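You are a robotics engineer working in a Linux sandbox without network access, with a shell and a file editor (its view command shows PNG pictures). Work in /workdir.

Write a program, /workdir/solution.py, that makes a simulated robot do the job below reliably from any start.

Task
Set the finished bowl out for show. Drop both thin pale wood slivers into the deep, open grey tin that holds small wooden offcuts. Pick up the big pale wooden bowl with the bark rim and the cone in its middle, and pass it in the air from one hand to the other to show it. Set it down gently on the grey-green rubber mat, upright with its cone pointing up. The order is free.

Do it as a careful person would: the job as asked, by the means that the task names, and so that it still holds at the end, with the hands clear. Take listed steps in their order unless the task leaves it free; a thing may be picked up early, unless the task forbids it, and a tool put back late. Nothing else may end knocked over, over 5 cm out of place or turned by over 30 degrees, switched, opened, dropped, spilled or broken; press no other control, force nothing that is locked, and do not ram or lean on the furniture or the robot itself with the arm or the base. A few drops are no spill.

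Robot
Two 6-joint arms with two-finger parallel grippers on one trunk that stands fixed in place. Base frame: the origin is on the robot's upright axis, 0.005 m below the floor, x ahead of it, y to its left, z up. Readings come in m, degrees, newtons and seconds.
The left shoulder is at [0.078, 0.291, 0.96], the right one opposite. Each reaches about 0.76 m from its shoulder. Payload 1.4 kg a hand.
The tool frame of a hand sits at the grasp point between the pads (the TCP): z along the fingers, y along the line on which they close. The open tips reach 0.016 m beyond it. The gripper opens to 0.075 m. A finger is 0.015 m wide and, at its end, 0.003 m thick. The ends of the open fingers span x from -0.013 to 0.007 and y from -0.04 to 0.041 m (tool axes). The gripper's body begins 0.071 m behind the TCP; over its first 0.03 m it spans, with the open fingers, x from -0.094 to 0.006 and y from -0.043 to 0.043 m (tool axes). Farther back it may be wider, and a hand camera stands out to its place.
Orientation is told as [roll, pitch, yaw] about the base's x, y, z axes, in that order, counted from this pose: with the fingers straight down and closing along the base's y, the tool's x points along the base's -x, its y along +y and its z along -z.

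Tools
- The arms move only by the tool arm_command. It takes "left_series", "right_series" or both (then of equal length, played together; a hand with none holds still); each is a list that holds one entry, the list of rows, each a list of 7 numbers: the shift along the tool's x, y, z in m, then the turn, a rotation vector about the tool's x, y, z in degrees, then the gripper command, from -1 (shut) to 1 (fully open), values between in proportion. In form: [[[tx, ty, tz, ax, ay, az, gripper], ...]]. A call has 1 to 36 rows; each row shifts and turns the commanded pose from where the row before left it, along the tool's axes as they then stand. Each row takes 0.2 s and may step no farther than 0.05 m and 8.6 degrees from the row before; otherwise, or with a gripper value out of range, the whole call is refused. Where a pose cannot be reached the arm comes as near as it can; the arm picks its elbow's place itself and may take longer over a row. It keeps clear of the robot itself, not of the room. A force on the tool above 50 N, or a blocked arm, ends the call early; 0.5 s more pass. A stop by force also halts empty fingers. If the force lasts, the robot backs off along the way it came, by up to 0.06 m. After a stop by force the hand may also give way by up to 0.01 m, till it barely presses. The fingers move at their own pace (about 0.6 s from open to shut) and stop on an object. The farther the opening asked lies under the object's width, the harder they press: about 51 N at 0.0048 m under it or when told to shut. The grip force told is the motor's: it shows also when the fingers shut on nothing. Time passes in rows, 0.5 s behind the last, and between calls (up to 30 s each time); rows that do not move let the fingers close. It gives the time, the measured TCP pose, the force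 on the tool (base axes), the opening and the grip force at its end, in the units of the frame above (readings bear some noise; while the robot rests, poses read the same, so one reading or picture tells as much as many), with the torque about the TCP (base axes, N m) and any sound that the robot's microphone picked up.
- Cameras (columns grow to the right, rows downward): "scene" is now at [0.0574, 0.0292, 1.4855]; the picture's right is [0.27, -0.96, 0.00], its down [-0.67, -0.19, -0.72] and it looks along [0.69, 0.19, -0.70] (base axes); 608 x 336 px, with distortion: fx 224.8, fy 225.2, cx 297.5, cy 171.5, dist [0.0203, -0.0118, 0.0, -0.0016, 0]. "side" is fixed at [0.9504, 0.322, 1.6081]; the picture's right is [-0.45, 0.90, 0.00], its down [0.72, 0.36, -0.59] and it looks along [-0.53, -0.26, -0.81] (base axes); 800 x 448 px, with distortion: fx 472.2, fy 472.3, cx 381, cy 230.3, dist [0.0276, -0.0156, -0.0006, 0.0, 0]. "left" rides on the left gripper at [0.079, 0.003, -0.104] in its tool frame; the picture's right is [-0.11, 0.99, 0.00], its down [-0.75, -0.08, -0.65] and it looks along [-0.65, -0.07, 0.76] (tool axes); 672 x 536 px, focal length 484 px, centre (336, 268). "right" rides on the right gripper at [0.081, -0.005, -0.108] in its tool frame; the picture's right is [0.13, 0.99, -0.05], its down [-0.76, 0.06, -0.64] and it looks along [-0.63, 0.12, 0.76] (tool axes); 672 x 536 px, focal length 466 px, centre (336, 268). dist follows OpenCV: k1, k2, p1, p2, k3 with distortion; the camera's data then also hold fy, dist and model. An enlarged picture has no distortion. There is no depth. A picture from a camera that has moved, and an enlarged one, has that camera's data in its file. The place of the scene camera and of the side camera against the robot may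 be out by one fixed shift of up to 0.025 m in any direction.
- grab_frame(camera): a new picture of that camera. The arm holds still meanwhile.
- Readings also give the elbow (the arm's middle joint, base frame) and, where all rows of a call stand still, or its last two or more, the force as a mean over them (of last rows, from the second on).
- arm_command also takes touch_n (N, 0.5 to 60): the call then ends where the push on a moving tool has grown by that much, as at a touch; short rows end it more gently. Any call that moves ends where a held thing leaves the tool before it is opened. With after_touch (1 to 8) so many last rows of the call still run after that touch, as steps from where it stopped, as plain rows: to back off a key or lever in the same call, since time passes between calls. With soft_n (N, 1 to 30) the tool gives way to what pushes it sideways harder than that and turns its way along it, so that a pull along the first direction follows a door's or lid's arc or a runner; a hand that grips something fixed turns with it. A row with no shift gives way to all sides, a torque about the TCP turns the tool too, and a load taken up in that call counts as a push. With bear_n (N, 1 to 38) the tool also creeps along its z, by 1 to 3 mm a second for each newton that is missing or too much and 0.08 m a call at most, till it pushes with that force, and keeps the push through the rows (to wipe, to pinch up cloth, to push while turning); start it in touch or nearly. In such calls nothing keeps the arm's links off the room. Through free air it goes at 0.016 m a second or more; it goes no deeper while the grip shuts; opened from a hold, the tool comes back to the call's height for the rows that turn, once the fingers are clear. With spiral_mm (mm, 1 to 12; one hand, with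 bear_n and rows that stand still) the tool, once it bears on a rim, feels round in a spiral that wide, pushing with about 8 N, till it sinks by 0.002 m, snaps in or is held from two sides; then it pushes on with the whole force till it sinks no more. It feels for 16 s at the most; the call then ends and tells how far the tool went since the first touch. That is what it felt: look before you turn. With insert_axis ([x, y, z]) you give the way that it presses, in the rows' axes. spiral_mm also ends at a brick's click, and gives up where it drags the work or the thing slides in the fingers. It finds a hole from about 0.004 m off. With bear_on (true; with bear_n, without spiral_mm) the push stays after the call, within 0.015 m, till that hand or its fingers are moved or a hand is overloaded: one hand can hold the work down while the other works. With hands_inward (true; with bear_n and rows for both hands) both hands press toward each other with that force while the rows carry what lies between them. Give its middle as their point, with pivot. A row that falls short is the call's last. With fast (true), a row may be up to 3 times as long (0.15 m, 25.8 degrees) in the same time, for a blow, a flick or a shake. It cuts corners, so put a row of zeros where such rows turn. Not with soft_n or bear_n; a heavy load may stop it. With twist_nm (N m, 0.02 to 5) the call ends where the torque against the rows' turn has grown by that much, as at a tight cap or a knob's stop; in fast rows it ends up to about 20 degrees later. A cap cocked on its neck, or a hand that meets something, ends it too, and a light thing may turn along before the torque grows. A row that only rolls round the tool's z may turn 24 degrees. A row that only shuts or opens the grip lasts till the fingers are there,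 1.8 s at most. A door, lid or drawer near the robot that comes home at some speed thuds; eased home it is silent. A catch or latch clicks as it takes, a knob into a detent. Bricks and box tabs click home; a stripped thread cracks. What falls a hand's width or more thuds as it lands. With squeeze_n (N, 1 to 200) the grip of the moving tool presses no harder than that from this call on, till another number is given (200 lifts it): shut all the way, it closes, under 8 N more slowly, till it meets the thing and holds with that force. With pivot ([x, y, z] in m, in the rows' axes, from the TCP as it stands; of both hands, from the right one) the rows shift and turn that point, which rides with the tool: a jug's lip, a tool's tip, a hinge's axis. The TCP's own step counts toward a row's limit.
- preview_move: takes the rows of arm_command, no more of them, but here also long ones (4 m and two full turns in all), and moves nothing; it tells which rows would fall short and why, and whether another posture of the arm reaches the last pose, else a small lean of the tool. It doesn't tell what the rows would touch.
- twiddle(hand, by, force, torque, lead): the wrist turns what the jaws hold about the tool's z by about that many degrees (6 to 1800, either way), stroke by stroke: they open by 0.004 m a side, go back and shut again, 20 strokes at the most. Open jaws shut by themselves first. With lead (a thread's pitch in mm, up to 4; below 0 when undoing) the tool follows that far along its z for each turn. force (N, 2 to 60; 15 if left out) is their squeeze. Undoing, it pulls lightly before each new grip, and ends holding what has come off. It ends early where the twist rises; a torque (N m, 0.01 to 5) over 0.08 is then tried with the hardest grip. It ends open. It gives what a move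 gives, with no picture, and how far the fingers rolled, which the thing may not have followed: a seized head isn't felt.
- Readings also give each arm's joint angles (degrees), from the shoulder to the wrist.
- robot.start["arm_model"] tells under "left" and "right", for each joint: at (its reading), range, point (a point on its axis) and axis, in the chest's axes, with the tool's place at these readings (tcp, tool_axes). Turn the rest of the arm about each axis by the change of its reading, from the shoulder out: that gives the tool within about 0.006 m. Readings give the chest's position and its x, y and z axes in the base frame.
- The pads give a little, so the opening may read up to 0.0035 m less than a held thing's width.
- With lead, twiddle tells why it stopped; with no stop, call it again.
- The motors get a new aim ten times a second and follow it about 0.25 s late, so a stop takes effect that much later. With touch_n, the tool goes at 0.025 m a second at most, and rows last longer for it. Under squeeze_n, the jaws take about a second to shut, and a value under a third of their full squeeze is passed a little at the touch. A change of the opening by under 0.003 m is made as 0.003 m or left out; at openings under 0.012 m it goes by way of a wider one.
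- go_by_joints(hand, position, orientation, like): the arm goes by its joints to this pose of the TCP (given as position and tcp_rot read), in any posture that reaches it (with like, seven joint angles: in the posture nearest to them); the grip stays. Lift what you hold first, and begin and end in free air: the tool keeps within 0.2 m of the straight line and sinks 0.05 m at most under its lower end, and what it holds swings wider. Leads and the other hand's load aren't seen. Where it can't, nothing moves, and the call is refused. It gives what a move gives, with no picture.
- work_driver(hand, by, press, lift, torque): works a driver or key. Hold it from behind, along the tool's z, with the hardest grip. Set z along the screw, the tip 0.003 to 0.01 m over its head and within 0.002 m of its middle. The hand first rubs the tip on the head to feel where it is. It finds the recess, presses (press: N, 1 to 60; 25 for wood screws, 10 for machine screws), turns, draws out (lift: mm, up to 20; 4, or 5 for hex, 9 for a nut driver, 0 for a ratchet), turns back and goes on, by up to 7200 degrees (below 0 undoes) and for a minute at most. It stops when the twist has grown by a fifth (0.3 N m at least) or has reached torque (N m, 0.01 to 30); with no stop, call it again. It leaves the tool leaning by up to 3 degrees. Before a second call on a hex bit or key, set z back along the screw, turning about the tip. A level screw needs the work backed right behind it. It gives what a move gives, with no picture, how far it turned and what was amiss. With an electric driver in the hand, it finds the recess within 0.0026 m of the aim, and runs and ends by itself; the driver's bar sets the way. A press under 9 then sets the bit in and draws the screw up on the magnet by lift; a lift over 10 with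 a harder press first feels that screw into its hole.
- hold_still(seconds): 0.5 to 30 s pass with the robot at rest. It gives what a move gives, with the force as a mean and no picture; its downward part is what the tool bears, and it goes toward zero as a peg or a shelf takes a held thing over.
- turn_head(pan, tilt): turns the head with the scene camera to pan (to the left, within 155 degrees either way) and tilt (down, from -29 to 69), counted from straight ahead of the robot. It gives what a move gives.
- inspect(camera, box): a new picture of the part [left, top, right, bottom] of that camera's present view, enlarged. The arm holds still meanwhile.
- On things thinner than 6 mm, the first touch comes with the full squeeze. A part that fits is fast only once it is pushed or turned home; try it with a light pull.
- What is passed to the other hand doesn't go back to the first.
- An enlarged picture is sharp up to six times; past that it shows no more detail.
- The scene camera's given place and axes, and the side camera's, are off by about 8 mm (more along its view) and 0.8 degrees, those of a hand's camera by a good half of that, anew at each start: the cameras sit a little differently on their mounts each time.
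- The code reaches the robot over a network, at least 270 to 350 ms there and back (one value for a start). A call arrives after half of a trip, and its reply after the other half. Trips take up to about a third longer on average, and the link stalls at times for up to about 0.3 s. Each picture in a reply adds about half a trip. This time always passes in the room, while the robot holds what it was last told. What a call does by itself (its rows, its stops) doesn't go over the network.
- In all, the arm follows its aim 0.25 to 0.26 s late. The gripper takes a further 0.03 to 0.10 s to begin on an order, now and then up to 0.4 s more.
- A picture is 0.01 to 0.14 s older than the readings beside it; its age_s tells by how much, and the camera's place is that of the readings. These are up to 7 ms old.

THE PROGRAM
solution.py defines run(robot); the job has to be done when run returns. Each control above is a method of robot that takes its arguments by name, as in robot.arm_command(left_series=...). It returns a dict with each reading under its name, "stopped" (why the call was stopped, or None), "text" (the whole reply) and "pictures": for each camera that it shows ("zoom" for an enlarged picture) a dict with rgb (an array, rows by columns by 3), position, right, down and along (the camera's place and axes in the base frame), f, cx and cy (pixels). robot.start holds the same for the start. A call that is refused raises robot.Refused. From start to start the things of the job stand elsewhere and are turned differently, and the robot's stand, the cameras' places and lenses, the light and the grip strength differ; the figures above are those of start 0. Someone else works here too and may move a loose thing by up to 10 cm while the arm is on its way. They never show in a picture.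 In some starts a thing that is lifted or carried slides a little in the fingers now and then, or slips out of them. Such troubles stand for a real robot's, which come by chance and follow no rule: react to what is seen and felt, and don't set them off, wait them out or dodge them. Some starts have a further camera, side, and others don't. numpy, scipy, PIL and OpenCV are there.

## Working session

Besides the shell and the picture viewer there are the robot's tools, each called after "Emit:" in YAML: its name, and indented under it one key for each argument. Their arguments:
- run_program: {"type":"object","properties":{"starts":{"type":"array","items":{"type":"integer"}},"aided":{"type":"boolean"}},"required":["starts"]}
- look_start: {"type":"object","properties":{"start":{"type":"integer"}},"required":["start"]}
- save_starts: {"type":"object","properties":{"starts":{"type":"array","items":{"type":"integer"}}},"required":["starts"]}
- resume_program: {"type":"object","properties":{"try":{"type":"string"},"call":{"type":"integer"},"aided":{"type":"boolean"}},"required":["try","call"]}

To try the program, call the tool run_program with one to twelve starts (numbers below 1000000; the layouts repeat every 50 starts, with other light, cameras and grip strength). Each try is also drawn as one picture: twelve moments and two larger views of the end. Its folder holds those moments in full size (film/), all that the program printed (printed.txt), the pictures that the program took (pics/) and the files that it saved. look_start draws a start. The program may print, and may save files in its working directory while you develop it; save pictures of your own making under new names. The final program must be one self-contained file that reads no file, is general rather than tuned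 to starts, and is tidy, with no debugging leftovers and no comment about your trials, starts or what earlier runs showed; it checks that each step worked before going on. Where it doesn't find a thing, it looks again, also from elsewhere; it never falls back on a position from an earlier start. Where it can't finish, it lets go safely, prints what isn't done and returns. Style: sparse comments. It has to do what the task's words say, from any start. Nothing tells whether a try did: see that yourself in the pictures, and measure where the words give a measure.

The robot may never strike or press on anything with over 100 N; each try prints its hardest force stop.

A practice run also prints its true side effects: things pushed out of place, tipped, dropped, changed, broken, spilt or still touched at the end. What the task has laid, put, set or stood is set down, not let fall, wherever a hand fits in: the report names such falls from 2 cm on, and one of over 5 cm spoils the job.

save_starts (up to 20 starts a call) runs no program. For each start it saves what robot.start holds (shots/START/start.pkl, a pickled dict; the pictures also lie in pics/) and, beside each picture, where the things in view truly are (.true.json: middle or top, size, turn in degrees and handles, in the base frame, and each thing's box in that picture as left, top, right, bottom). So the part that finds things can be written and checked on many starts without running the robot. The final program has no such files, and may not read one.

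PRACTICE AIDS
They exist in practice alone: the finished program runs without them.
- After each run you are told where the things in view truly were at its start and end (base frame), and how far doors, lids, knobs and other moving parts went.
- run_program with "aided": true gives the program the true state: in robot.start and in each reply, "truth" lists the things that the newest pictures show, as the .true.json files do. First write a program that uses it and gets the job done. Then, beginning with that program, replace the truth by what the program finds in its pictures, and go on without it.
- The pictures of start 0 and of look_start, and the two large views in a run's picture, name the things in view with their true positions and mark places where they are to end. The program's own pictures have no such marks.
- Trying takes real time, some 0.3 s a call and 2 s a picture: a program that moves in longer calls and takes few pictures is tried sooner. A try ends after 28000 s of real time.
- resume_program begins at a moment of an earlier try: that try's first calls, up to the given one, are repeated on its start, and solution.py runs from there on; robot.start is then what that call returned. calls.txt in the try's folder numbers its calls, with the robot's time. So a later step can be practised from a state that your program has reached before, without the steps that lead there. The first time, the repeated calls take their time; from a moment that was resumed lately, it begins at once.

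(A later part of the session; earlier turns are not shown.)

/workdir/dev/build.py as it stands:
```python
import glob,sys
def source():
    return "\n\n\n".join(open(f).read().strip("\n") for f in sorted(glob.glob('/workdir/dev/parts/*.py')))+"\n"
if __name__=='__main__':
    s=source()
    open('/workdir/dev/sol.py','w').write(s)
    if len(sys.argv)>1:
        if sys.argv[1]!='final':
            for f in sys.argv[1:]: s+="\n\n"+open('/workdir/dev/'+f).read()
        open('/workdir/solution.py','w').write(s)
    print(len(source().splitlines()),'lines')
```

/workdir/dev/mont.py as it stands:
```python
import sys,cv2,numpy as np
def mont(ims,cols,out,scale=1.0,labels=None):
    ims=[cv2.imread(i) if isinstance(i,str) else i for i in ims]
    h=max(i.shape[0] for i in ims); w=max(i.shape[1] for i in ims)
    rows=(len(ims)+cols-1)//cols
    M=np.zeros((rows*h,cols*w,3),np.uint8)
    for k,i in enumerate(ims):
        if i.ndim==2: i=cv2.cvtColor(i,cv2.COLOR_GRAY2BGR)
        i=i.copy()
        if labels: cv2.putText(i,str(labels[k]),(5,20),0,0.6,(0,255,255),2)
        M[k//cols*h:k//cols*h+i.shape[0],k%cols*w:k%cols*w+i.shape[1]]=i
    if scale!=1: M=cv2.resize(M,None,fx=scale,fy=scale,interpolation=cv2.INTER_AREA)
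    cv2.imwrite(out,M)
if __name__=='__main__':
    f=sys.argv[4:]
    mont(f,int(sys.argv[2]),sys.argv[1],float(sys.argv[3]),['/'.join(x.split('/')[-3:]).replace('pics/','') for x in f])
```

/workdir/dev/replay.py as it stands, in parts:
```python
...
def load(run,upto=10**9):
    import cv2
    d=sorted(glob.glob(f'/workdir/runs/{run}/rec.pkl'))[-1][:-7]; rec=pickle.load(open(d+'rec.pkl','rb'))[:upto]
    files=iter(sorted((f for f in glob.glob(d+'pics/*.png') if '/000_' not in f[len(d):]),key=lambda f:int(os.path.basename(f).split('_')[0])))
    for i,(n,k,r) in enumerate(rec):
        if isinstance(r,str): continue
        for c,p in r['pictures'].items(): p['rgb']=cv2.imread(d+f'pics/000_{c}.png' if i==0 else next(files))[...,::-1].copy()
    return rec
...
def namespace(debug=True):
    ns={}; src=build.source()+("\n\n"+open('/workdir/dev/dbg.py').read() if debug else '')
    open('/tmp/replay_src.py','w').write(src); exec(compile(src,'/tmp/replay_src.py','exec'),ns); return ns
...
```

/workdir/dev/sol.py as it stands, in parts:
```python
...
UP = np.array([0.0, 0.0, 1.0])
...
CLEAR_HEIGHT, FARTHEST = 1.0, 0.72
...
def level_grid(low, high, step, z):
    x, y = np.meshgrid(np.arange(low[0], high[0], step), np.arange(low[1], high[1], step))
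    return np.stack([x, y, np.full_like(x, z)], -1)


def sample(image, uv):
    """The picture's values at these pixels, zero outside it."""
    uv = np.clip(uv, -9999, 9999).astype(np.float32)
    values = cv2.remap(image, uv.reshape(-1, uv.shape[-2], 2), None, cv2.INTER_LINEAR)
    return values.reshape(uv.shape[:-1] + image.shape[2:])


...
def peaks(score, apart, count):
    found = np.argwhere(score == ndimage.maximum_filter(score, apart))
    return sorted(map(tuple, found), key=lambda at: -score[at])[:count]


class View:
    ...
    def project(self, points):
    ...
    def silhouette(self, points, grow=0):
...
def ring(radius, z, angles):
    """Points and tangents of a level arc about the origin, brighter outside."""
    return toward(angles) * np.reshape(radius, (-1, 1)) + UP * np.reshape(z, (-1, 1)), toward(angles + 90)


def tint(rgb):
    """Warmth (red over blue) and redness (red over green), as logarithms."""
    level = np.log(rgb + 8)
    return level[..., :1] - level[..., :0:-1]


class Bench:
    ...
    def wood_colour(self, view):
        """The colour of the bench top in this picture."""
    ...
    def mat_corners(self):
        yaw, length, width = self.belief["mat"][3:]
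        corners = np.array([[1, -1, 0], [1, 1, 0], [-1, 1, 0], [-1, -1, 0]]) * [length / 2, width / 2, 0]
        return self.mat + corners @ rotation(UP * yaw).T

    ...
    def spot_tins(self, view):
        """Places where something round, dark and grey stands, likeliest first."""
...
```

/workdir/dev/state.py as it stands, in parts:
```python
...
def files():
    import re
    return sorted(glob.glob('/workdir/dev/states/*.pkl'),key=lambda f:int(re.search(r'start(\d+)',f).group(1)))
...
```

View /tmp/m.jpg

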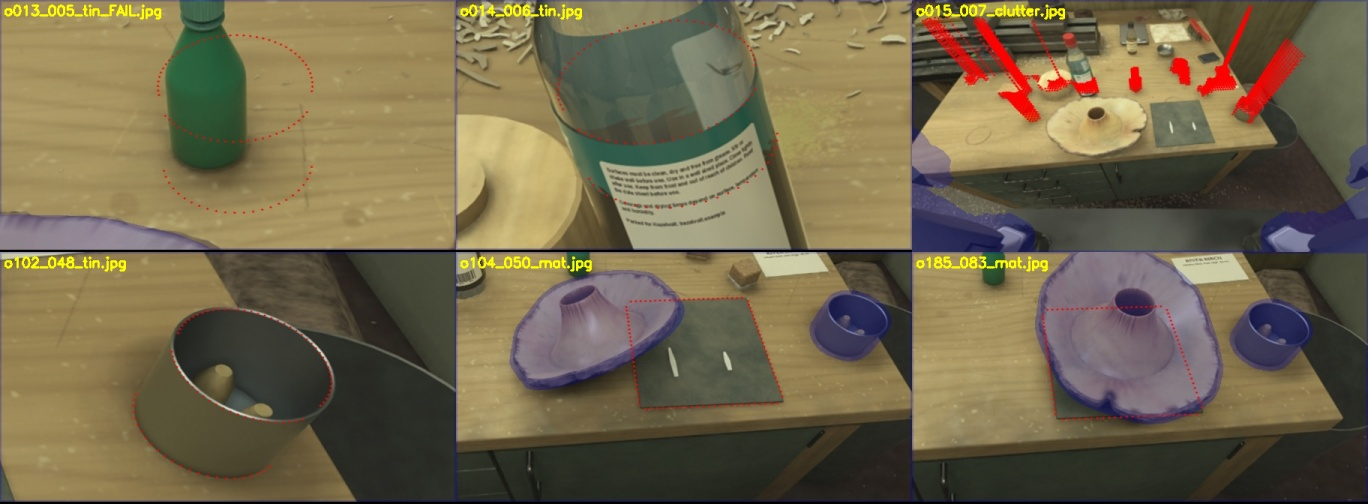

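```bash
cd /workdir/runs; for s in 24 30 31; do echo == $s; grep -n -v "mv " 017_start$s/out.txt | grep -A16 "SCENARIO C" | cut -c1-170; done; echo; for d in 01[2357]_*; do echo -n "$d: "; grep "plan_pinch" $d/out.txt | sed -E 's/.*-> \(([^,]*),([a-zN]).*/\1\2/' | tr '\n' ' '; echo -n " | tin "; grep "fit tin scene" $d/out.txt | sed -E 's/.*scene ([^ ]*) .*/\1/' | head -8 | tr '\n' ' '; echo -n " | hand "; grep -E "fit tin (left|right)" $d/out.txt | sed -E 's/.*(left|right) ([^ ]*) .*/\2/' | head -6 | tr '\n' ' '; echo; done
```

```text
== 24
== 30
332:271   467       NOTE SCENARIO C
333:271   467       carry (right,([0.493 0.002 0.816],R(z0,x-45)),0.09)
335:273   471         fit bowl scene 0.96 [497 -1 58][-0.1 -0.5 -44.6] true [504 -2 53] tilt 0 yaw 121.0
336:274   471       fit mat scene FAILED err [19 2 3]
337:274   471       MAT MOVED
338:274   471       carry (right,([0.483 -0.060 0.816],R(z0,x-90)),0.09)
340:276   477         fit bowl scene 0.95 [481 -56 58][0.1 0.6 -90.3] true [491 -57 52] tilt 0 yaw 76.0
341:277   477       fit mat scene FAILED err [19 2 3]
342:277   477       set_down (right,([0.483 -0.060 0.766],R(z0,x-90)))
343:277   477         carry (right,([0.483 -0.060 0.778],R(z0,x-90)),0.03)
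345:279   482           fit bowl scene 0.97 [483 -56 25][0.8 -0.2 -90.5] true [493 -57 19] tilt 1 yaw 76.0
347:280   487         release_bowl (right)
349:281   491       withdraw (right)
351:282   494         park (right)
353:284   503     survey ()
354:287   503       fit bowl scene 0.97 [484 -58 3][0.0 -0.3 -89.0] true [490 -59 2] tilt 0 yaw 77.0
355:289   503       fit tin scene 0.93 err [-8 1]
== 31

012_start10: 0.000806r 0.287r 0.255r  | tin 0.92 0.92 0.93 0.95 0.97  | hand 0.76 0.78 0.85 0.82 
012_start11: 0.165r 0.166r 0.163r 0.166r 0.0662r  | tin 0.91 0.91 0.92 0.94 0.91 0.92  | hand 0.86 0.79 0.86 0.76 
012_start12: 0.0209r 0.0624r 0.0615r  | tin 0.94 0.97 0.97 0.93 0.95  | hand 0.88 0.88 0.88 0.90 
012_start5: 0.0249r 0.383r 0.433r  | tin 0.95 0.95 0.94 0.93 0.95  | hand 0.75 0.80 0.86 0.82 
012_start6: 1.35e-05r 0.0401r 0.000124r 0.04r 0.04r  | tin 0.97 0.95 0.97 0.95 0.97 0.97  | hand 0.88 0.90 0.81 0.84 
012_start7: 0.466r 0.307r 0.644r  | tin 0.88 0.88 0.88 0.85 0.85  | hand 0.86 0.82 0.88 0.81 
012_start8: 0.196r 0.788r 0.624r 0.18r  | tin 0.94 0.93 0.92 0.93 0.94 0.91  | hand 0.84 0.83 0.83 0.78 
012_start9: 0.021r 0.0224r 0.0207r  | tin 0.99 0.98 0.95 0.97 0.74  | hand 0.85 0.81 0.80 0.82 
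013_start18: 0.182r 0.512l 0.024r 0.513l 0.517l  | tin 0.94 0.92 0.95 0.95 0.94 0.92  | hand 0.86 0.88 0.86 0.89 
013_start20: 0.0517r 0.0543r 0.0558r  | tin FAILED 0.94 FAILED 0.95 FAILED 0.95 FAILED 0.94  | hand 0.81 0.76 0.85 0.74 
013_start26: 0.00679r 0.00748r 0.00556r  | tin 0.93 0.93 0.94 0.92 0.93  | hand 0.84 0.91 0.87 0.87 
013_start28: 0.503l 0.507l 0.487l 0.435l  | tin 0.91 0.89 0.89 0.89 0.92 0.93  | hand 0.91 0.91 0.94 0.88 
013_start35: 0.021r 0.38r 0.208r  | tin 0.95 0.95 0.93 0.92 0.93  | hand 0.81 0.82 0.86 0.82 
013_start36: 0.0518r 1.12r 1.14r  | tin 0.91 0.89 0.92 0.90 0.92  | hand 0.91 0.88 0.98 0.83 
013_start37: 0.37r 0.371r 0.37r 0.209r  | tin 0.92 0.92 0.93 0.92 0.91 0.58 0.51 FAILED  | hand 0.91 0.83 0.83 0.83 
013_start39:  | tin  | hand 
013_start5: 0.0256r 0.382l 0.425r  | tin 0.95 0.95 0.93 0.94 0.95  | hand 0.76 0.80 0.88 0.85 
015_start13: 0.026r 0.0628r 0.0256r  | tin 0.92 0.92 0.94 0.92 0.92  | hand 0.85 0.81 0.83 0.84 
015_start14: 0.609r 0.609r 0.685r  | tin 0.94 0.94 FAILED 0.94 FAILED 0.92 FAILED 0.95  | hand 0.84 0.78 0.98 0.83 
015_start15: 0.00194r 0.00234r 0.00148r  | tin 0.98 0.95 0.97 0.97 0.97 0.98  | hand 0.92 0.94 0.89 0.93 
015_start16: 0.01r 0.0107r 0.00973r  | tin 0.93 0.93 0.93 0.94 0.94  | hand 0.90 0.86 0.88 0.85 
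015_start17: 0.028r 0.205r 0.366r  | tin 0.92 0.89 0.91 0.93 0.93  | hand 0.86 0.82 0.92 0.80 
015_start19: 0.377r 1.6l 1.61l  | tin 0.92 0.92 0.91 0.88 0.90  | hand 0.90 0.82 0.89 0.84 
015_start21: 0.00657r 0.00787r 0.00589r 14.7r 13.6r 13.6r  | tin 0.94 0.91 0.92 0.91 0.94 0.93 0.94 FAILED  | hand 0.86 0.88 0.89 0.80 
015_start22: 0.000255r 0.334r 0.36r  | tin 0.91 0.92 0.91 0.92 0.91  | hand 0.86 0.81 0.98 0.80 
015_start23: 0.0129r 0.0128r 0.0125r 0.00187r  | tin 0.94 0.95 0.97 0.95 0.94 0.97  | hand 0.87 0.90 0.96 0.87 
015_start39: 0.0212r 0.126r 0.0807r 0.0212r 0.258r  | tin 0.95 0.94 0.94 0.97 0.93 0.92  | hand 0.78 0.83 0.80 0.80 
017_start24: 0.00609r 0.166r 0.116r 0.646r 1.74r 1.74r  | tin 0.92 0.92 0.91 0.90 0.92 0.92 0.93 0.94  | hand FAILED 0.89 0.82 
017_start25: 0.367r 0.368r 0.214r 0.367r 0.218r 0.368r 0.367r 0.367r  | tin 0.93 0.97 0.94 0.94 0.94 0.93 0.92 0.92  | hand FAILED 1.00 0.80 0.97 0.80 
017_start27: infN infN infN infN 12.1r 11.6r 12.6r 12.6r 13.4r 13.7r  | tin FAILED 0.60 0.52 0.57 FAILED 0.56 FAILED 0.55  | hand 
017_start29: 0.0401r 0.191r 0.16r 0.678r 0.16r 0.678r 0.666r 0.673r  | tin 0.95 0.97 0.98 0.95 0.97 0.94 0.95 0.95  | hand FAILED 0.96 0.87 
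017_start30: 0.0038r 0.00345r 0.00404r 2.59r 3.79r  | tin 0.90 0.93 0.91 0.91 0.93 0.90 0.91 0.91  | hand FAILED 0.88 0.86 0.78 0.74 
017_start31: 0.0454r 0.0462r 0.0457r 3.86r 3.95r  | tin 0.94 0.95 0.94 0.94 0.94 0.95 0.97 0.95  | hand FAILED 0.85 0.81 0.72 0.76 
```

```bash
cd /workdir/runs; grep -n -v "mv " 015_start21/out.txt | grep -B12 -A48 "plan_pinch -> (14.7" | cut -c1-170 | grep -v let_go
```

```text
75: 56   102     bin_sliver (right,0.101,20)
76: 56   102       travel (right,([0.483 -0.368 0.969],R(z-9,x171)),0)
78: 57   106       reach_into_tin (right,R(z-9,x171))
79: 58   106         fit tin right 0.89 err [4 -3]
82: 61   111         fit tin right 0.80 err [4 -2]
86: 64   119     park (right)
88: 65   124     survey ()
89: 68   124       fit bowl scene 0.98 [506 115 -0][-0.2 -0.0 -0.2] true [501 119 -3] tilt 0 yaw 2.0
90: 70   124       fit tin scene 0.92 err [4 -2]
91: 72   124       fit mat scene 1.00 err [3 -1 3]
92: 72   124     find_slivers ()
93: 74   124       slivers scene [('[636 -336 853]', 91, 50, '[141 30 1]')]
94: 74   124     plan_pinch -> (14.7,right,(301,40,6)) 0.6s
95: 74   124     uncover ([0.636 -0.336 0.853])
96: 74   124     survey ()
97: 77   124       fit bowl scene 0.98 [506 115 -0][-0.2 -0.0 -0.1] true [501 119 -2] tilt 0 yaw 2.0
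98: 79   124       fit tin scene 0.91 err [5 -2]
99: 81   124       fit mat scene 1.00 err [3 -1 2]
100: 81   124     find_slivers ()
101: 83   124       slivers scene [('[636 -335 852]', 91, 51, '[141 31 0]')]
102: 83   124     plan_pinch -> (13.6,right,(301,40,6)) 0.7s
103: 83   124     pick_sliver (right,([0.636 -0.335 0.852],90.7,0.0505),R(z-52,x116),False)
104: 83   124       travel (right,([0.611 -0.304 0.945],R(z-52,x116)),0.034)
107: 86   144       fit mat right FAILED err [3 -1 2]
108: 86   144       slivers right []
109: 86   144     recover (the sliver no longer lies where it lay)
112: 86   144         withdraw (right)
114: 87   148           park (right)
120: 88   154     survey ()
121: 91   154       fit bowl scene 0.98 [506 115 -0][-0.3 -0.0 -0.1] true [501 119 -2] tilt 0 yaw 2.0
122: 93   154       fit tin scene 0.94 err [5 -2]
123: 95   154       fit mat scene 1.00 err [4 -1 2]
124: 95   154     find_slivers ()
125: 97   154       slivers scene [('[637 -335 852]', 91, 51, '[142 31 -0]')]
126: 97   154     plan_pinch -> (13.6,right,(301,40,6)) 0.7s
127: 97   154     pick_sliver (right,([0.637 -0.335 0.852],90.7,0.0506),R(z-52,x116),True)
128: 97   154       travel (right,([0.611 -0.304 0.944],R(z-52,x116)),0.034)
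131:100   168       fit fingers FAILED right
132:100   168       fit mat right FAILED err [4 -1 2]
133:100   168       slivers right []
136:103   173       fit mat right FAILED err [4 -1 2]
137:103   173       slivers right []
139:105   176       fit mat right FAILED err [4 -1 2]
140:105   176       slivers right [('[638 -413 852]', 100, 58, '[143 -47 -0]')]
144:108   186     recover (the fingers did not get the sliver)
147:108   186         withdraw (right)
149:109   188           park (right)
155:110   194     survey ()
156:113   194       fit bowl scene 0.98 [506 115 -0][-0.3 0.0 -0.1] true [501 119 -1] tilt 0 yaw 2.0
```

```bash
cd /workdir/runs; for s in 24 31; do echo == $s; grep -n  -A32 "SCENARIO E" 017_start$s/out.txt | cut -c1-170 | grep -v let_go; done
```

```text
== 24
318:218   424       NOTE SCENARIO E
319-219   430       mv r [420 -0 879] e [1 -2 -7] [-0.0 -0.0 0.2] q [54 27 128 -33 119 -70] w10.3/54 F [1 0 -8] W6.2/5.4
320-221   435     recover (the bowl has slipped out)
323-222   436         withdraw (right)
324-223   439           mv r [374 -9 952] e [2 3 -1] [-0.2 -0.2 0.2] q [61 12 137 -37 129 -67] w0.0/38 F [3 3 -2] 
325-223   439           park (right)
326-225   448             mv r [146 -487 1073] e [1 0 1] [-0.3 0.1 0.3] q [-64 -20 100 78 90 0] w0.0/38 F [2 -0 0] 
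331-225   448     survey ()
332-228   448       fit mouth scene FAILED 
333-229   448       fit mouth scene FAILED 
334-231   448       fit mouth scene FAILED 
335-237   455       fit mouth scene FAILED 
336-238   455       fit mouth scene FAILED 
337-241   455       fit mouth scene FAILED 
338-242   455       fit mouth scene FAILED 
339-246   461       fit mouth scene FAILED 
340-248   461       fit mouth scene FAILED 
341-249   461       fit mouth scene FAILED 
342-255   468       fit mouth scene FAILED 
343-256   468       fit mouth scene FAILED 
344-260   468       fit mouth scene FAILED 
345-264   474       fit bowl scene 0.97 [528 36 23][-6.5 33.5 -110.3] true [561 47 9] tilt 34 yaw 137.0
346-266   474       fit tin scene 0.92 err [-3 -6]
347-268   474       fit mat scene 1.00 err [-3 -3 3]
348-268   474     right_bowl ()
349-268   474       righting -> (2.49,([0.087 -0.050 0.053],R(z150,x-120))) 0.0s
350-268   474       grip_bowl (right,([0.087 -0.050 0.053],R(z150,x-120)))
== 31
211:160   288       NOTE SCENARIO E
212-161   292       mv r [512 -117 880] e [0 3 -7] [0.4 0.6 0.4] q [4 43 91 10 31 27] w9.9/52 F [6 0 -7] W5.2/4.8
213-163   296     recover (the bowl has slipped out)
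216-164   297         withdraw (right)
217-165   300           mv r [497 -177 924] e [-2 1 -9] [-0.3 1.5 -0.2] q [-4 40 87 31 23 11] w0.0/41 F [0 0 -2] 
218-165   300           park (right)
219-166   306             mv r [142 -476 1070] e [2 -2 1] [-0.0 -0.2 0.8] q [-65 -19 99 78 90 -1] w0.0/40 F [2 -1 2] 
224-166   306     survey ()
225-169   306       fit bowl scene FAILED [543 -285 0][0.0 0.0 -8.0] true [544 18 8] tilt 35 yaw 170.0
226-170   306       fit mouth scene FAILED 
227-171   306       fit mouth scene FAILED 
228-172   306       fit mouth scene FAILED 
229-173   306       fit mouth scene FAILED 
230-178   312       fit mouth scene FAILED 
231-179   312       fit mouth scene FAILED 
232-180   312       fit mouth scene FAILED 
233-181   312       fit mouth scene FAILED 
234-182   312       fit mouth scene FAILED 
235-187   318       fit mouth scene FAILED 
236-188   318       fit mouth scene FAILED 
237-189   318       fit mouth scene FAILED 
238-190   318       fit mouth scene FAILED 
239-192   318       fit mouth scene FAILED 
240-196   324       fit bowl scene FAILED [550 -284 0][0.0 0.0 -8.0] true [544 18 8] tilt 35 yaw 170.0
241-197   324       fit mouth scene FAILED 
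242-198   324       fit mouth scene FAILED 
243-199   324       fit mouth scene FAILED 
```

```bash
cd /workdir/runs; for s in 24 31; do echo == $s; tail -22 017_start$s/out.txt | cut -c1-170 | grep -v let_go; done; grep -v "mv " 013_start37/out.txt | tail -12 | cut -c1-150; cd 015_start21; python /workdir/dev/mont.py /tmp/m.jpg 3 0.75 o074*slivers* o105*slivers* ../017_start31/o169*bowl* ../017_start30/o274*mat* ../017_start30/o277*mat* $(ls ../013_start37/o*tin.jpg | sed -n 6p)
```

```text
== 24
301   546       fit mat scene 1.00 err [-3 -3 3]
301   546     find_slivers ()
303   546       slivers scene []
304   546       slivers scene []
304   546       look_from_hands ([0.519 0.003 0.773])
305   558         mv l [274 161 1039] e [-5 2 -2] [0.0 0.2 0.1] q [33 -8 98 73 90 0] w74.9/0 F [-2 1 -2] 
305   558         mv r [270 -163 1041] e [-4 -0 -1] [-0.0 0.2 -0.1] q [34 -8 98 73 90 0] w74.9/0 F [-1 -1 -1] 
308   564         mv l [147 493 1072] e [-0 1 1] [0.3 -0.0 -0.1] q [-65 -20 100 78 90 -0] w74.9/0 F [0 -2 -1] 
308   564         mv r [145 -488 1073] e [1 -2 1] [-0.3 -0.1 0.3] q [-65 -20 100 78 90 -0] w74.9/0 F [2 0 1] 
308   564       fit mat left 1.00 err [-3 -3 3]
308   564       slivers left []
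308   564       fit mat right 1.02 err [-3 -3 3]
308   564       slivers right []
308   564       look_from_hands ([0.477 -0.238 0.819])
309   570         mv l [226 102 1043] e [-3 1 1] [-0.3 0.1 0.3] q [50 -19 108 61 90 1] w74.9/0 F [1 -1 2] 
309   570         mv r [309 -266 1040] e [-4 -1 -1] [0.1 0.3 -0.2] q [8 -6 96 75 90 0] w74.9/0 F [-4 -1 -3] 
312   577         mv l [145 492 1071] e [-2 0 0] [0.1 -0.2 0.3] q [-66 -20 100 78 90 -0] w74.9/0 F [2 -1 -0] 
312   577         mv r [145 -486 1071] e [1 -0 -1] [-0.0 0.1 0.4] q [-65 -20 100 78 90 -0] w74.9/0 F [1 0 0] 
312   577       fit mat left 1.00 err [-3 -3 2]
312   577       slivers left []
312   577       fit mat right 1.00 err [-3 -3 2]
312   577       slivers right []
== 31
213   345         fit bowl right 0.97 [527 -15 26][-34.5 8.7 -16.3] true [544 18 8] tilt 35 yaw 170.0
214   349         mv r [502 -98 958] e [2 -2 -5] [-0.7 0.3 -0.1] q [16 43 54 62 69 30] w49.8/0 F [6 1 1] 
215   350         mv r [501 -96 959] e [0 -0 -4] [-0.2 0.5 0.1] q [16 43 54 62 68 30] w49.8/0 F [4 1 0] 
216   352         mv r [499 -96 964] e [-1 0 2] [0.2 -0.0 -0.0] q [16 42 55 61 68 30] w49.8/0 F [6 1 2] 
217   352         fit bowl scene 0.96 [527 -15 26][-34.5 8.8 -16.3] true [544 18 8] tilt 35 yaw 170.0
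218   352         fit bowl right 0.94 [527 -15 26][-34.4 8.7 -16.3] true [544 18 8] tilt 35 yaw 170.0
219   356         mv r [509 -68 907] e [-1 -2 7] [0.3 -0.2 0.5] q [19 46 60 50 68 32] w49.8/0 F [-5 -2 0] 
220   358         mv r [513 -66 901] e [2 -0 1] [0.3 -0.2 -0.0] q [19 47 60 49 69 33] w49.8/0 F [0 -1 1] 
221   362         mv r [512 -69 898] e [1 -3 -1] [-0.8 0.2 -0.5] q [19 47 60 50 70 33] w10.2/50 F [-1 -1 1] W0.0/0.8
221   362       set_down (right,([0.527 -0.015 0.776],R(z0,x-16)))
223   375         mv r [499 -120 832] e [-1 -4 -7] [-2.6 0.6 -0.3] q [5 44 100 -1 37 33] w10.2/50 F [-0 -2 1] W0.0/2.4
224   380         mv r [499 -119 828] e [-1 -3 2] [-1.2 0.3 -0.1] q [5 45 100 -3 36 33] w10.2/50 F [-3 -1 3] W0.0/1.3
224   380         release_bowl (right)
225   384           mv r [503 -118 829] e [2 -2 3] [-0.6 -0.4 -0.2] q [5 45 100 -5 35 34] w49.3/0 F [-2 -0 2] 
225   384       withdraw (right)
226   387         mv r [483 -176 852] e [-0 -1 -7] [-0.1 0.9 -0.2] q [-3 41 101 10 31 22] w49.3/0 F [2 0 -3] 
226   387         park (right)
227   393           mv r [143 -477 1069] e [3 -4 -0] [-0.4 -0.1 0.6] q [-64 -19 100 77 90 -0] w49.3/0 F [1 2 -1] 
227   393     survey ()
230   393       fit bowl scene 0.97 [539 -14 3][-0.3 -0.6 -17.7] true [542 -12 2] tilt 0 yaw 170.0
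232   393       fit tin scene 0.95 err [-8 -6]
234   393       fit mat scene 1.00 err [-8 -3 3]
169   281     fit tin scene FAILED err [-315 132]
170   281     fit tin scene FAILED err [-357 -274]
171   281     fit tin scene FAILED err [-294 -71]
174   287     fit tin scene 0.58 err [11 -2]
175   287     fit tin scene FAILED err [-357 6]
176   287     fit tin scene FAILED err [-315 160]
177   287     fit tin scene 0.62 err [231 154]
178   287     fit tin scene FAILED err [-357 -267]
179   287     fit tin scene FAILED err [-294 -64]
180   287     fit tin scene FAILED err [-336 426]
184   293     fit bowl scene 0.94 [493 -131 1][-0.3 -0.4 -74.6] true [491 -131 0] tilt 0 yaw -75.0
186   293     fit mat scene 1.00 err [-2 1 5]
```

View /tmp/m.jpg

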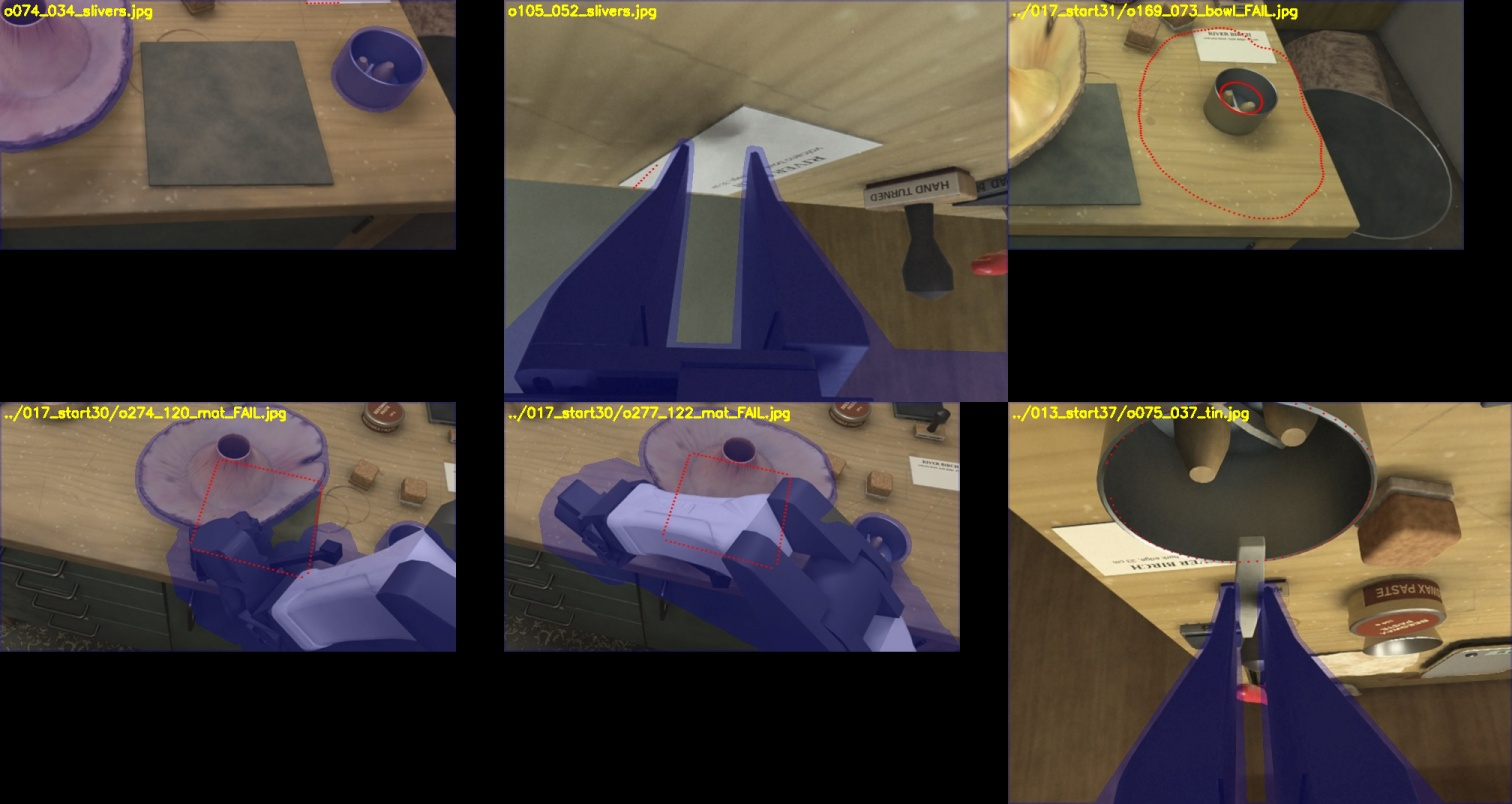

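```bash
cd /workdir/dev; for d in /workdir/runs/01[357]_*; do f=$(ls $d/state*.pkl 2>/dev/null | head -1); n=$(basename $d); [ -n "$f" ] && [ ! -e states/$n.pkl ] && cp $f states/$n.pkl; done; ls states | wc -l
cat > tinrank.py <<'E'
import replay,state,numpy as np,os
ns=replay.namespace(False)
out=[]
for f in state.files():
    j,v,st=state.load(ns,f); b=j.bench
    T=[t for t in st['truth'] or [] if t['name']=='scrap tin']
    if not T: continue
    C=b.spot_tins(v); d=[np.linalg.norm(c[:2]-T[0]['centre'][:2]) for c in C]
    k=int(np.argmin(d)); out.append(f"{os.path.basename(f)[9:-4]}:{k}/{len(C)}({d[k]*1000:.0f})")
print(' '.join(out))
E
python tinrank.py; cat /workdir/runs/01*/out.txt | grep -oE " w[0-3]\.[0-9]/[0-9]+" | cut -d/ -f1 | sort | uniq -c; python - <<'E'
import glob,json
S=set()
for f in glob.glob('/workdir/shots/*/pics/*scene*.true.json'):
    d=json.load(open(f)); d=d if isinstance(d,list) else d.get('things',d)
    for t in d:
        if t['name']=='wood sliver': S.add(tuple(t['size']))
print(sorted(set(s[2] for s in S)), sorted(set(s[1] for s in S)), min(s[0] for s in S), max(s[0] for s in S))
E
```

```text
32
5:0/8(7) 5:0/8(7) 6:0/7(4) 7:0/7(6) 8:0/7(33) 9:0/5(6) 10:0/6(6) 11:0/7(41) 12:0/7(43) 13:0/7(10) 14:0/7(32) 15:0/6(11) 16:0/7(39) 17:0/7(13) 18:0/6(12) 19:0/7(19) 20:0/6(35) 21:0/5(25) 22:0/7(12) 23:0/6(5) 24:0/6(14) 25:0/8(42) 26:0/7(31) 27:2/6(29) 28:0/7(37) 29:0/6(15) 30:0/8(10) 31:0/6(0) 35:0/7(1) 36:0/7(10) 37:0/5(38) 39:0/7(3)
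     53  w0.0
      8  w2.7
[0.003, 0.004] [0.009, 0.01, 0.011] 0.034 0.066
```

```bash
cd /workdir/dev; cat > tinrank2.py <<'E'
import replay,state,numpy as np,os,cv2
ns=replay.namespace(False); globals().update({k:ns[k] for k in 'tint level_grid sample ring peaks heading UP FARTHEST'.split()})
def parts(self,view):
    wood = self.wood_colour(view)
    grey = np.clip((tint(wood)[0] - tint(view.rgb)[..., 0]) / 0.3, 0, 1)
    dark = np.clip(np.log(wood[0] / (view.rgb[..., 0] + 1)) / 0.6, 0, 1)
    tinny = cv2.GaussianBlur((dark * (0.5 + 0.5 * grey) * view.free).astype(np.float32), (0, 0), 0.7)
    tinny[view.silhouette(self.mat_corners())] *= 0.4
    grid = level_grid([0.25, -0.75], [FARTHEST, 0.75], 0.007, self.height)
    angles = np.arange(0.0, 360.0, 20.0)
    return grid, lambda r,z: sample(tinny, view.project(grid[:, :, None] + ring(r, z, angles)[0]))
V={'old':lambda S:S(.034,.04).mean(-1)-S(.074,.03).mean(-1),
'mouth':lambda S:S(.034,.058).mean(-1)-S(.062,.058).mean(-1),
'mouth2':lambda S:S(.036,.058).mean(-1)-np.sort(S(.06,.058),-1)[...,:13].mean(-1),
'mouth3':lambda S:np.sort(S(.036,.058),-1)[...,:13].mean(-1)-np.sort(S(.06,.058),-1)[...,:14].mean(-1),
}
out={k:[] for k in V}
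for f in state.files():
    j,v,st=state.load(ns,f); b=j.bench
    T=[t for t in st['truth'] or [] if t['name']=='scrap tin']
    grid,S=parts(b,v)
    for n,fn in V.items():
        s=fn(S); sc=s-0.5*np.linalg.norm(grid-b.mat,axis=-1); P=[at for at in peaks(sc,13,8) if s[at]>0.2]
        d=[np.linalg.norm(grid[at][:2]-T[0]['centre'][:2]) for at in P]; k=int(np.argmin(d))
        out[n].append(f"{os.path.basename(f)[9:-4]}:{k}/{len(P)}({d[k]*1000:.0f},{s[P[k]]:.1f})")
for n in V: print(n,' '.join(out[n]))
E
python tinrank2.py
```

```text
old 5:0/7(7,0.8) 5:0/7(7,0.8) 6:0/7(4,0.9) 7:0/7(6,0.8) 8:0/5(33,0.8) 9:0/5(6,0.5) 10:0/6(6,0.8) 11:0/7(41,0.7) 12:0/6(43,0.8) 13:0/7(10,0.8) 14:0/7(32,0.7) 15:0/6(11,0.8) 16:0/6(39,0.8) 17:0/5(13,0.8) 18:0/5(12,0.8) 19:0/7(19,0.8) 20:0/5(35,0.6) 21:0/5(25,0.7) 22:0/7(12,0.8) 23:0/6(5,0.6) 24:0/5(14,0.8) 25:0/7(42,0.7) 26:0/7(31,0.7) 27:1/5(29,0.4) 28:0/6(37,0.8) 29:0/5(15,0.8) 30:0/8(10,0.8) 31:0/6(0,0.8) 35:0/7(1,0.9) 36:0/7(10,0.8) 37:0/5(38,0.7) 39:0/7(3,0.7)
mouth 5:0/5(21,0.7) 5:0/5(21,0.7) 6:0/6(7,0.8) 7:0/6(17,0.7) 8:0/5(19,0.7) 9:0/5(11,0.4) 10:0/5(4,0.7) 11:0/6(19,0.7) 12:0/5(18,0.7) 13:0/5(6,0.7) 14:0/5(17,0.7) 15:0/6(8,0.7) 16:0/6(14,0.7) 17:0/5(20,0.7) 18:0/5(4,0.8) 19:0/5(11,0.7) 20:0/5(16,0.6) 21:0/5(10,0.6) 22:0/5(4,0.7) 23:0/6(15,0.6) 24:0/4(7,0.8) 25:0/4(13,0.7) 26:0/5(11,0.7) 27:1/6(11,0.4) 28:0/4(18,0.7) 29:0/4(9,0.7) 30:0/6(20,0.7) 31:0/4(7,0.7) 35:0/6(17,0.8) 36:0/6(9,0.8) 37:0/4(14,0.7) 39:0/5(9,0.7)
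mouth2 5:0/7(14,0.9) 5:0/7(14,0.9) 6:0/8(7,0.9) 7:0/7(17,0.9) 8:0/8(19,0.8) 9:0/6(11,0.6) 10:0/8(4,0.9) 11:0/8(19,0.8) 12:0/8(18,0.8) 13:0/7(6,0.8) 14:0/8(17,0.8) 15:0/8(8,0.8) 16:0/8(14,0.8) 17:0/7(20,0.7) 18:0/8(6,0.9) 19:0/8(6,0.9) 20:0/8(21,0.7) 21:0/6(10,0.8) 22:0/8(9,0.8) 23:0/8(15,0.7) 24:0/7(7,0.9) 25:0/7(23,0.8) 26:0/8(11,0.9) 27:1/7(14,0.5) 28:0/8(18,0.9) 29:0/8(6,0.9) 30:0/8(20,0.8) 31:0/8(7,0.8) 35:0/8(8,0.9) 36:0/8(9,0.9) 37:0/8(14,0.9) 39:0/8(4,0.8)
mouth3 5:0/7(14,0.8) 5:0/7(14,0.8) 6:0/7(7,0.9) 7:0/6(17,0.8) 8:0/6(19,0.7) 9:0/6(11,0.5) 10:0/6(4,0.9) 11:0/7(19,0.7) 12:0/5(18,0.8) 13:0/6(6,0.7) 14:0/8(17,0.8) 15:0/8(8,0.8) 16:0/6(14,0.8) 17:0/6(20,0.7) 18:0/6(6,0.9) 19:0/8(11,0.9) 20:0/7(21,0.6) 21:0/6(10,0.7) 22:0/7(9,0.8) 23:0/6(15,0.6) 24:0/7(7,0.8) 25:0/7(23,0.8) 26:0/8(11,0.8) 27:0/6(14,0.5) 28:0/8(18,0.9) 29:0/6(6,0.8) 30:0/7(20,0.7) 31:0/7(7,0.8) 35:0/8(8,0.9) 36:0/6(9,0.9) 37:0/6(14,0.8) 39:0/7(4,0.8)
```

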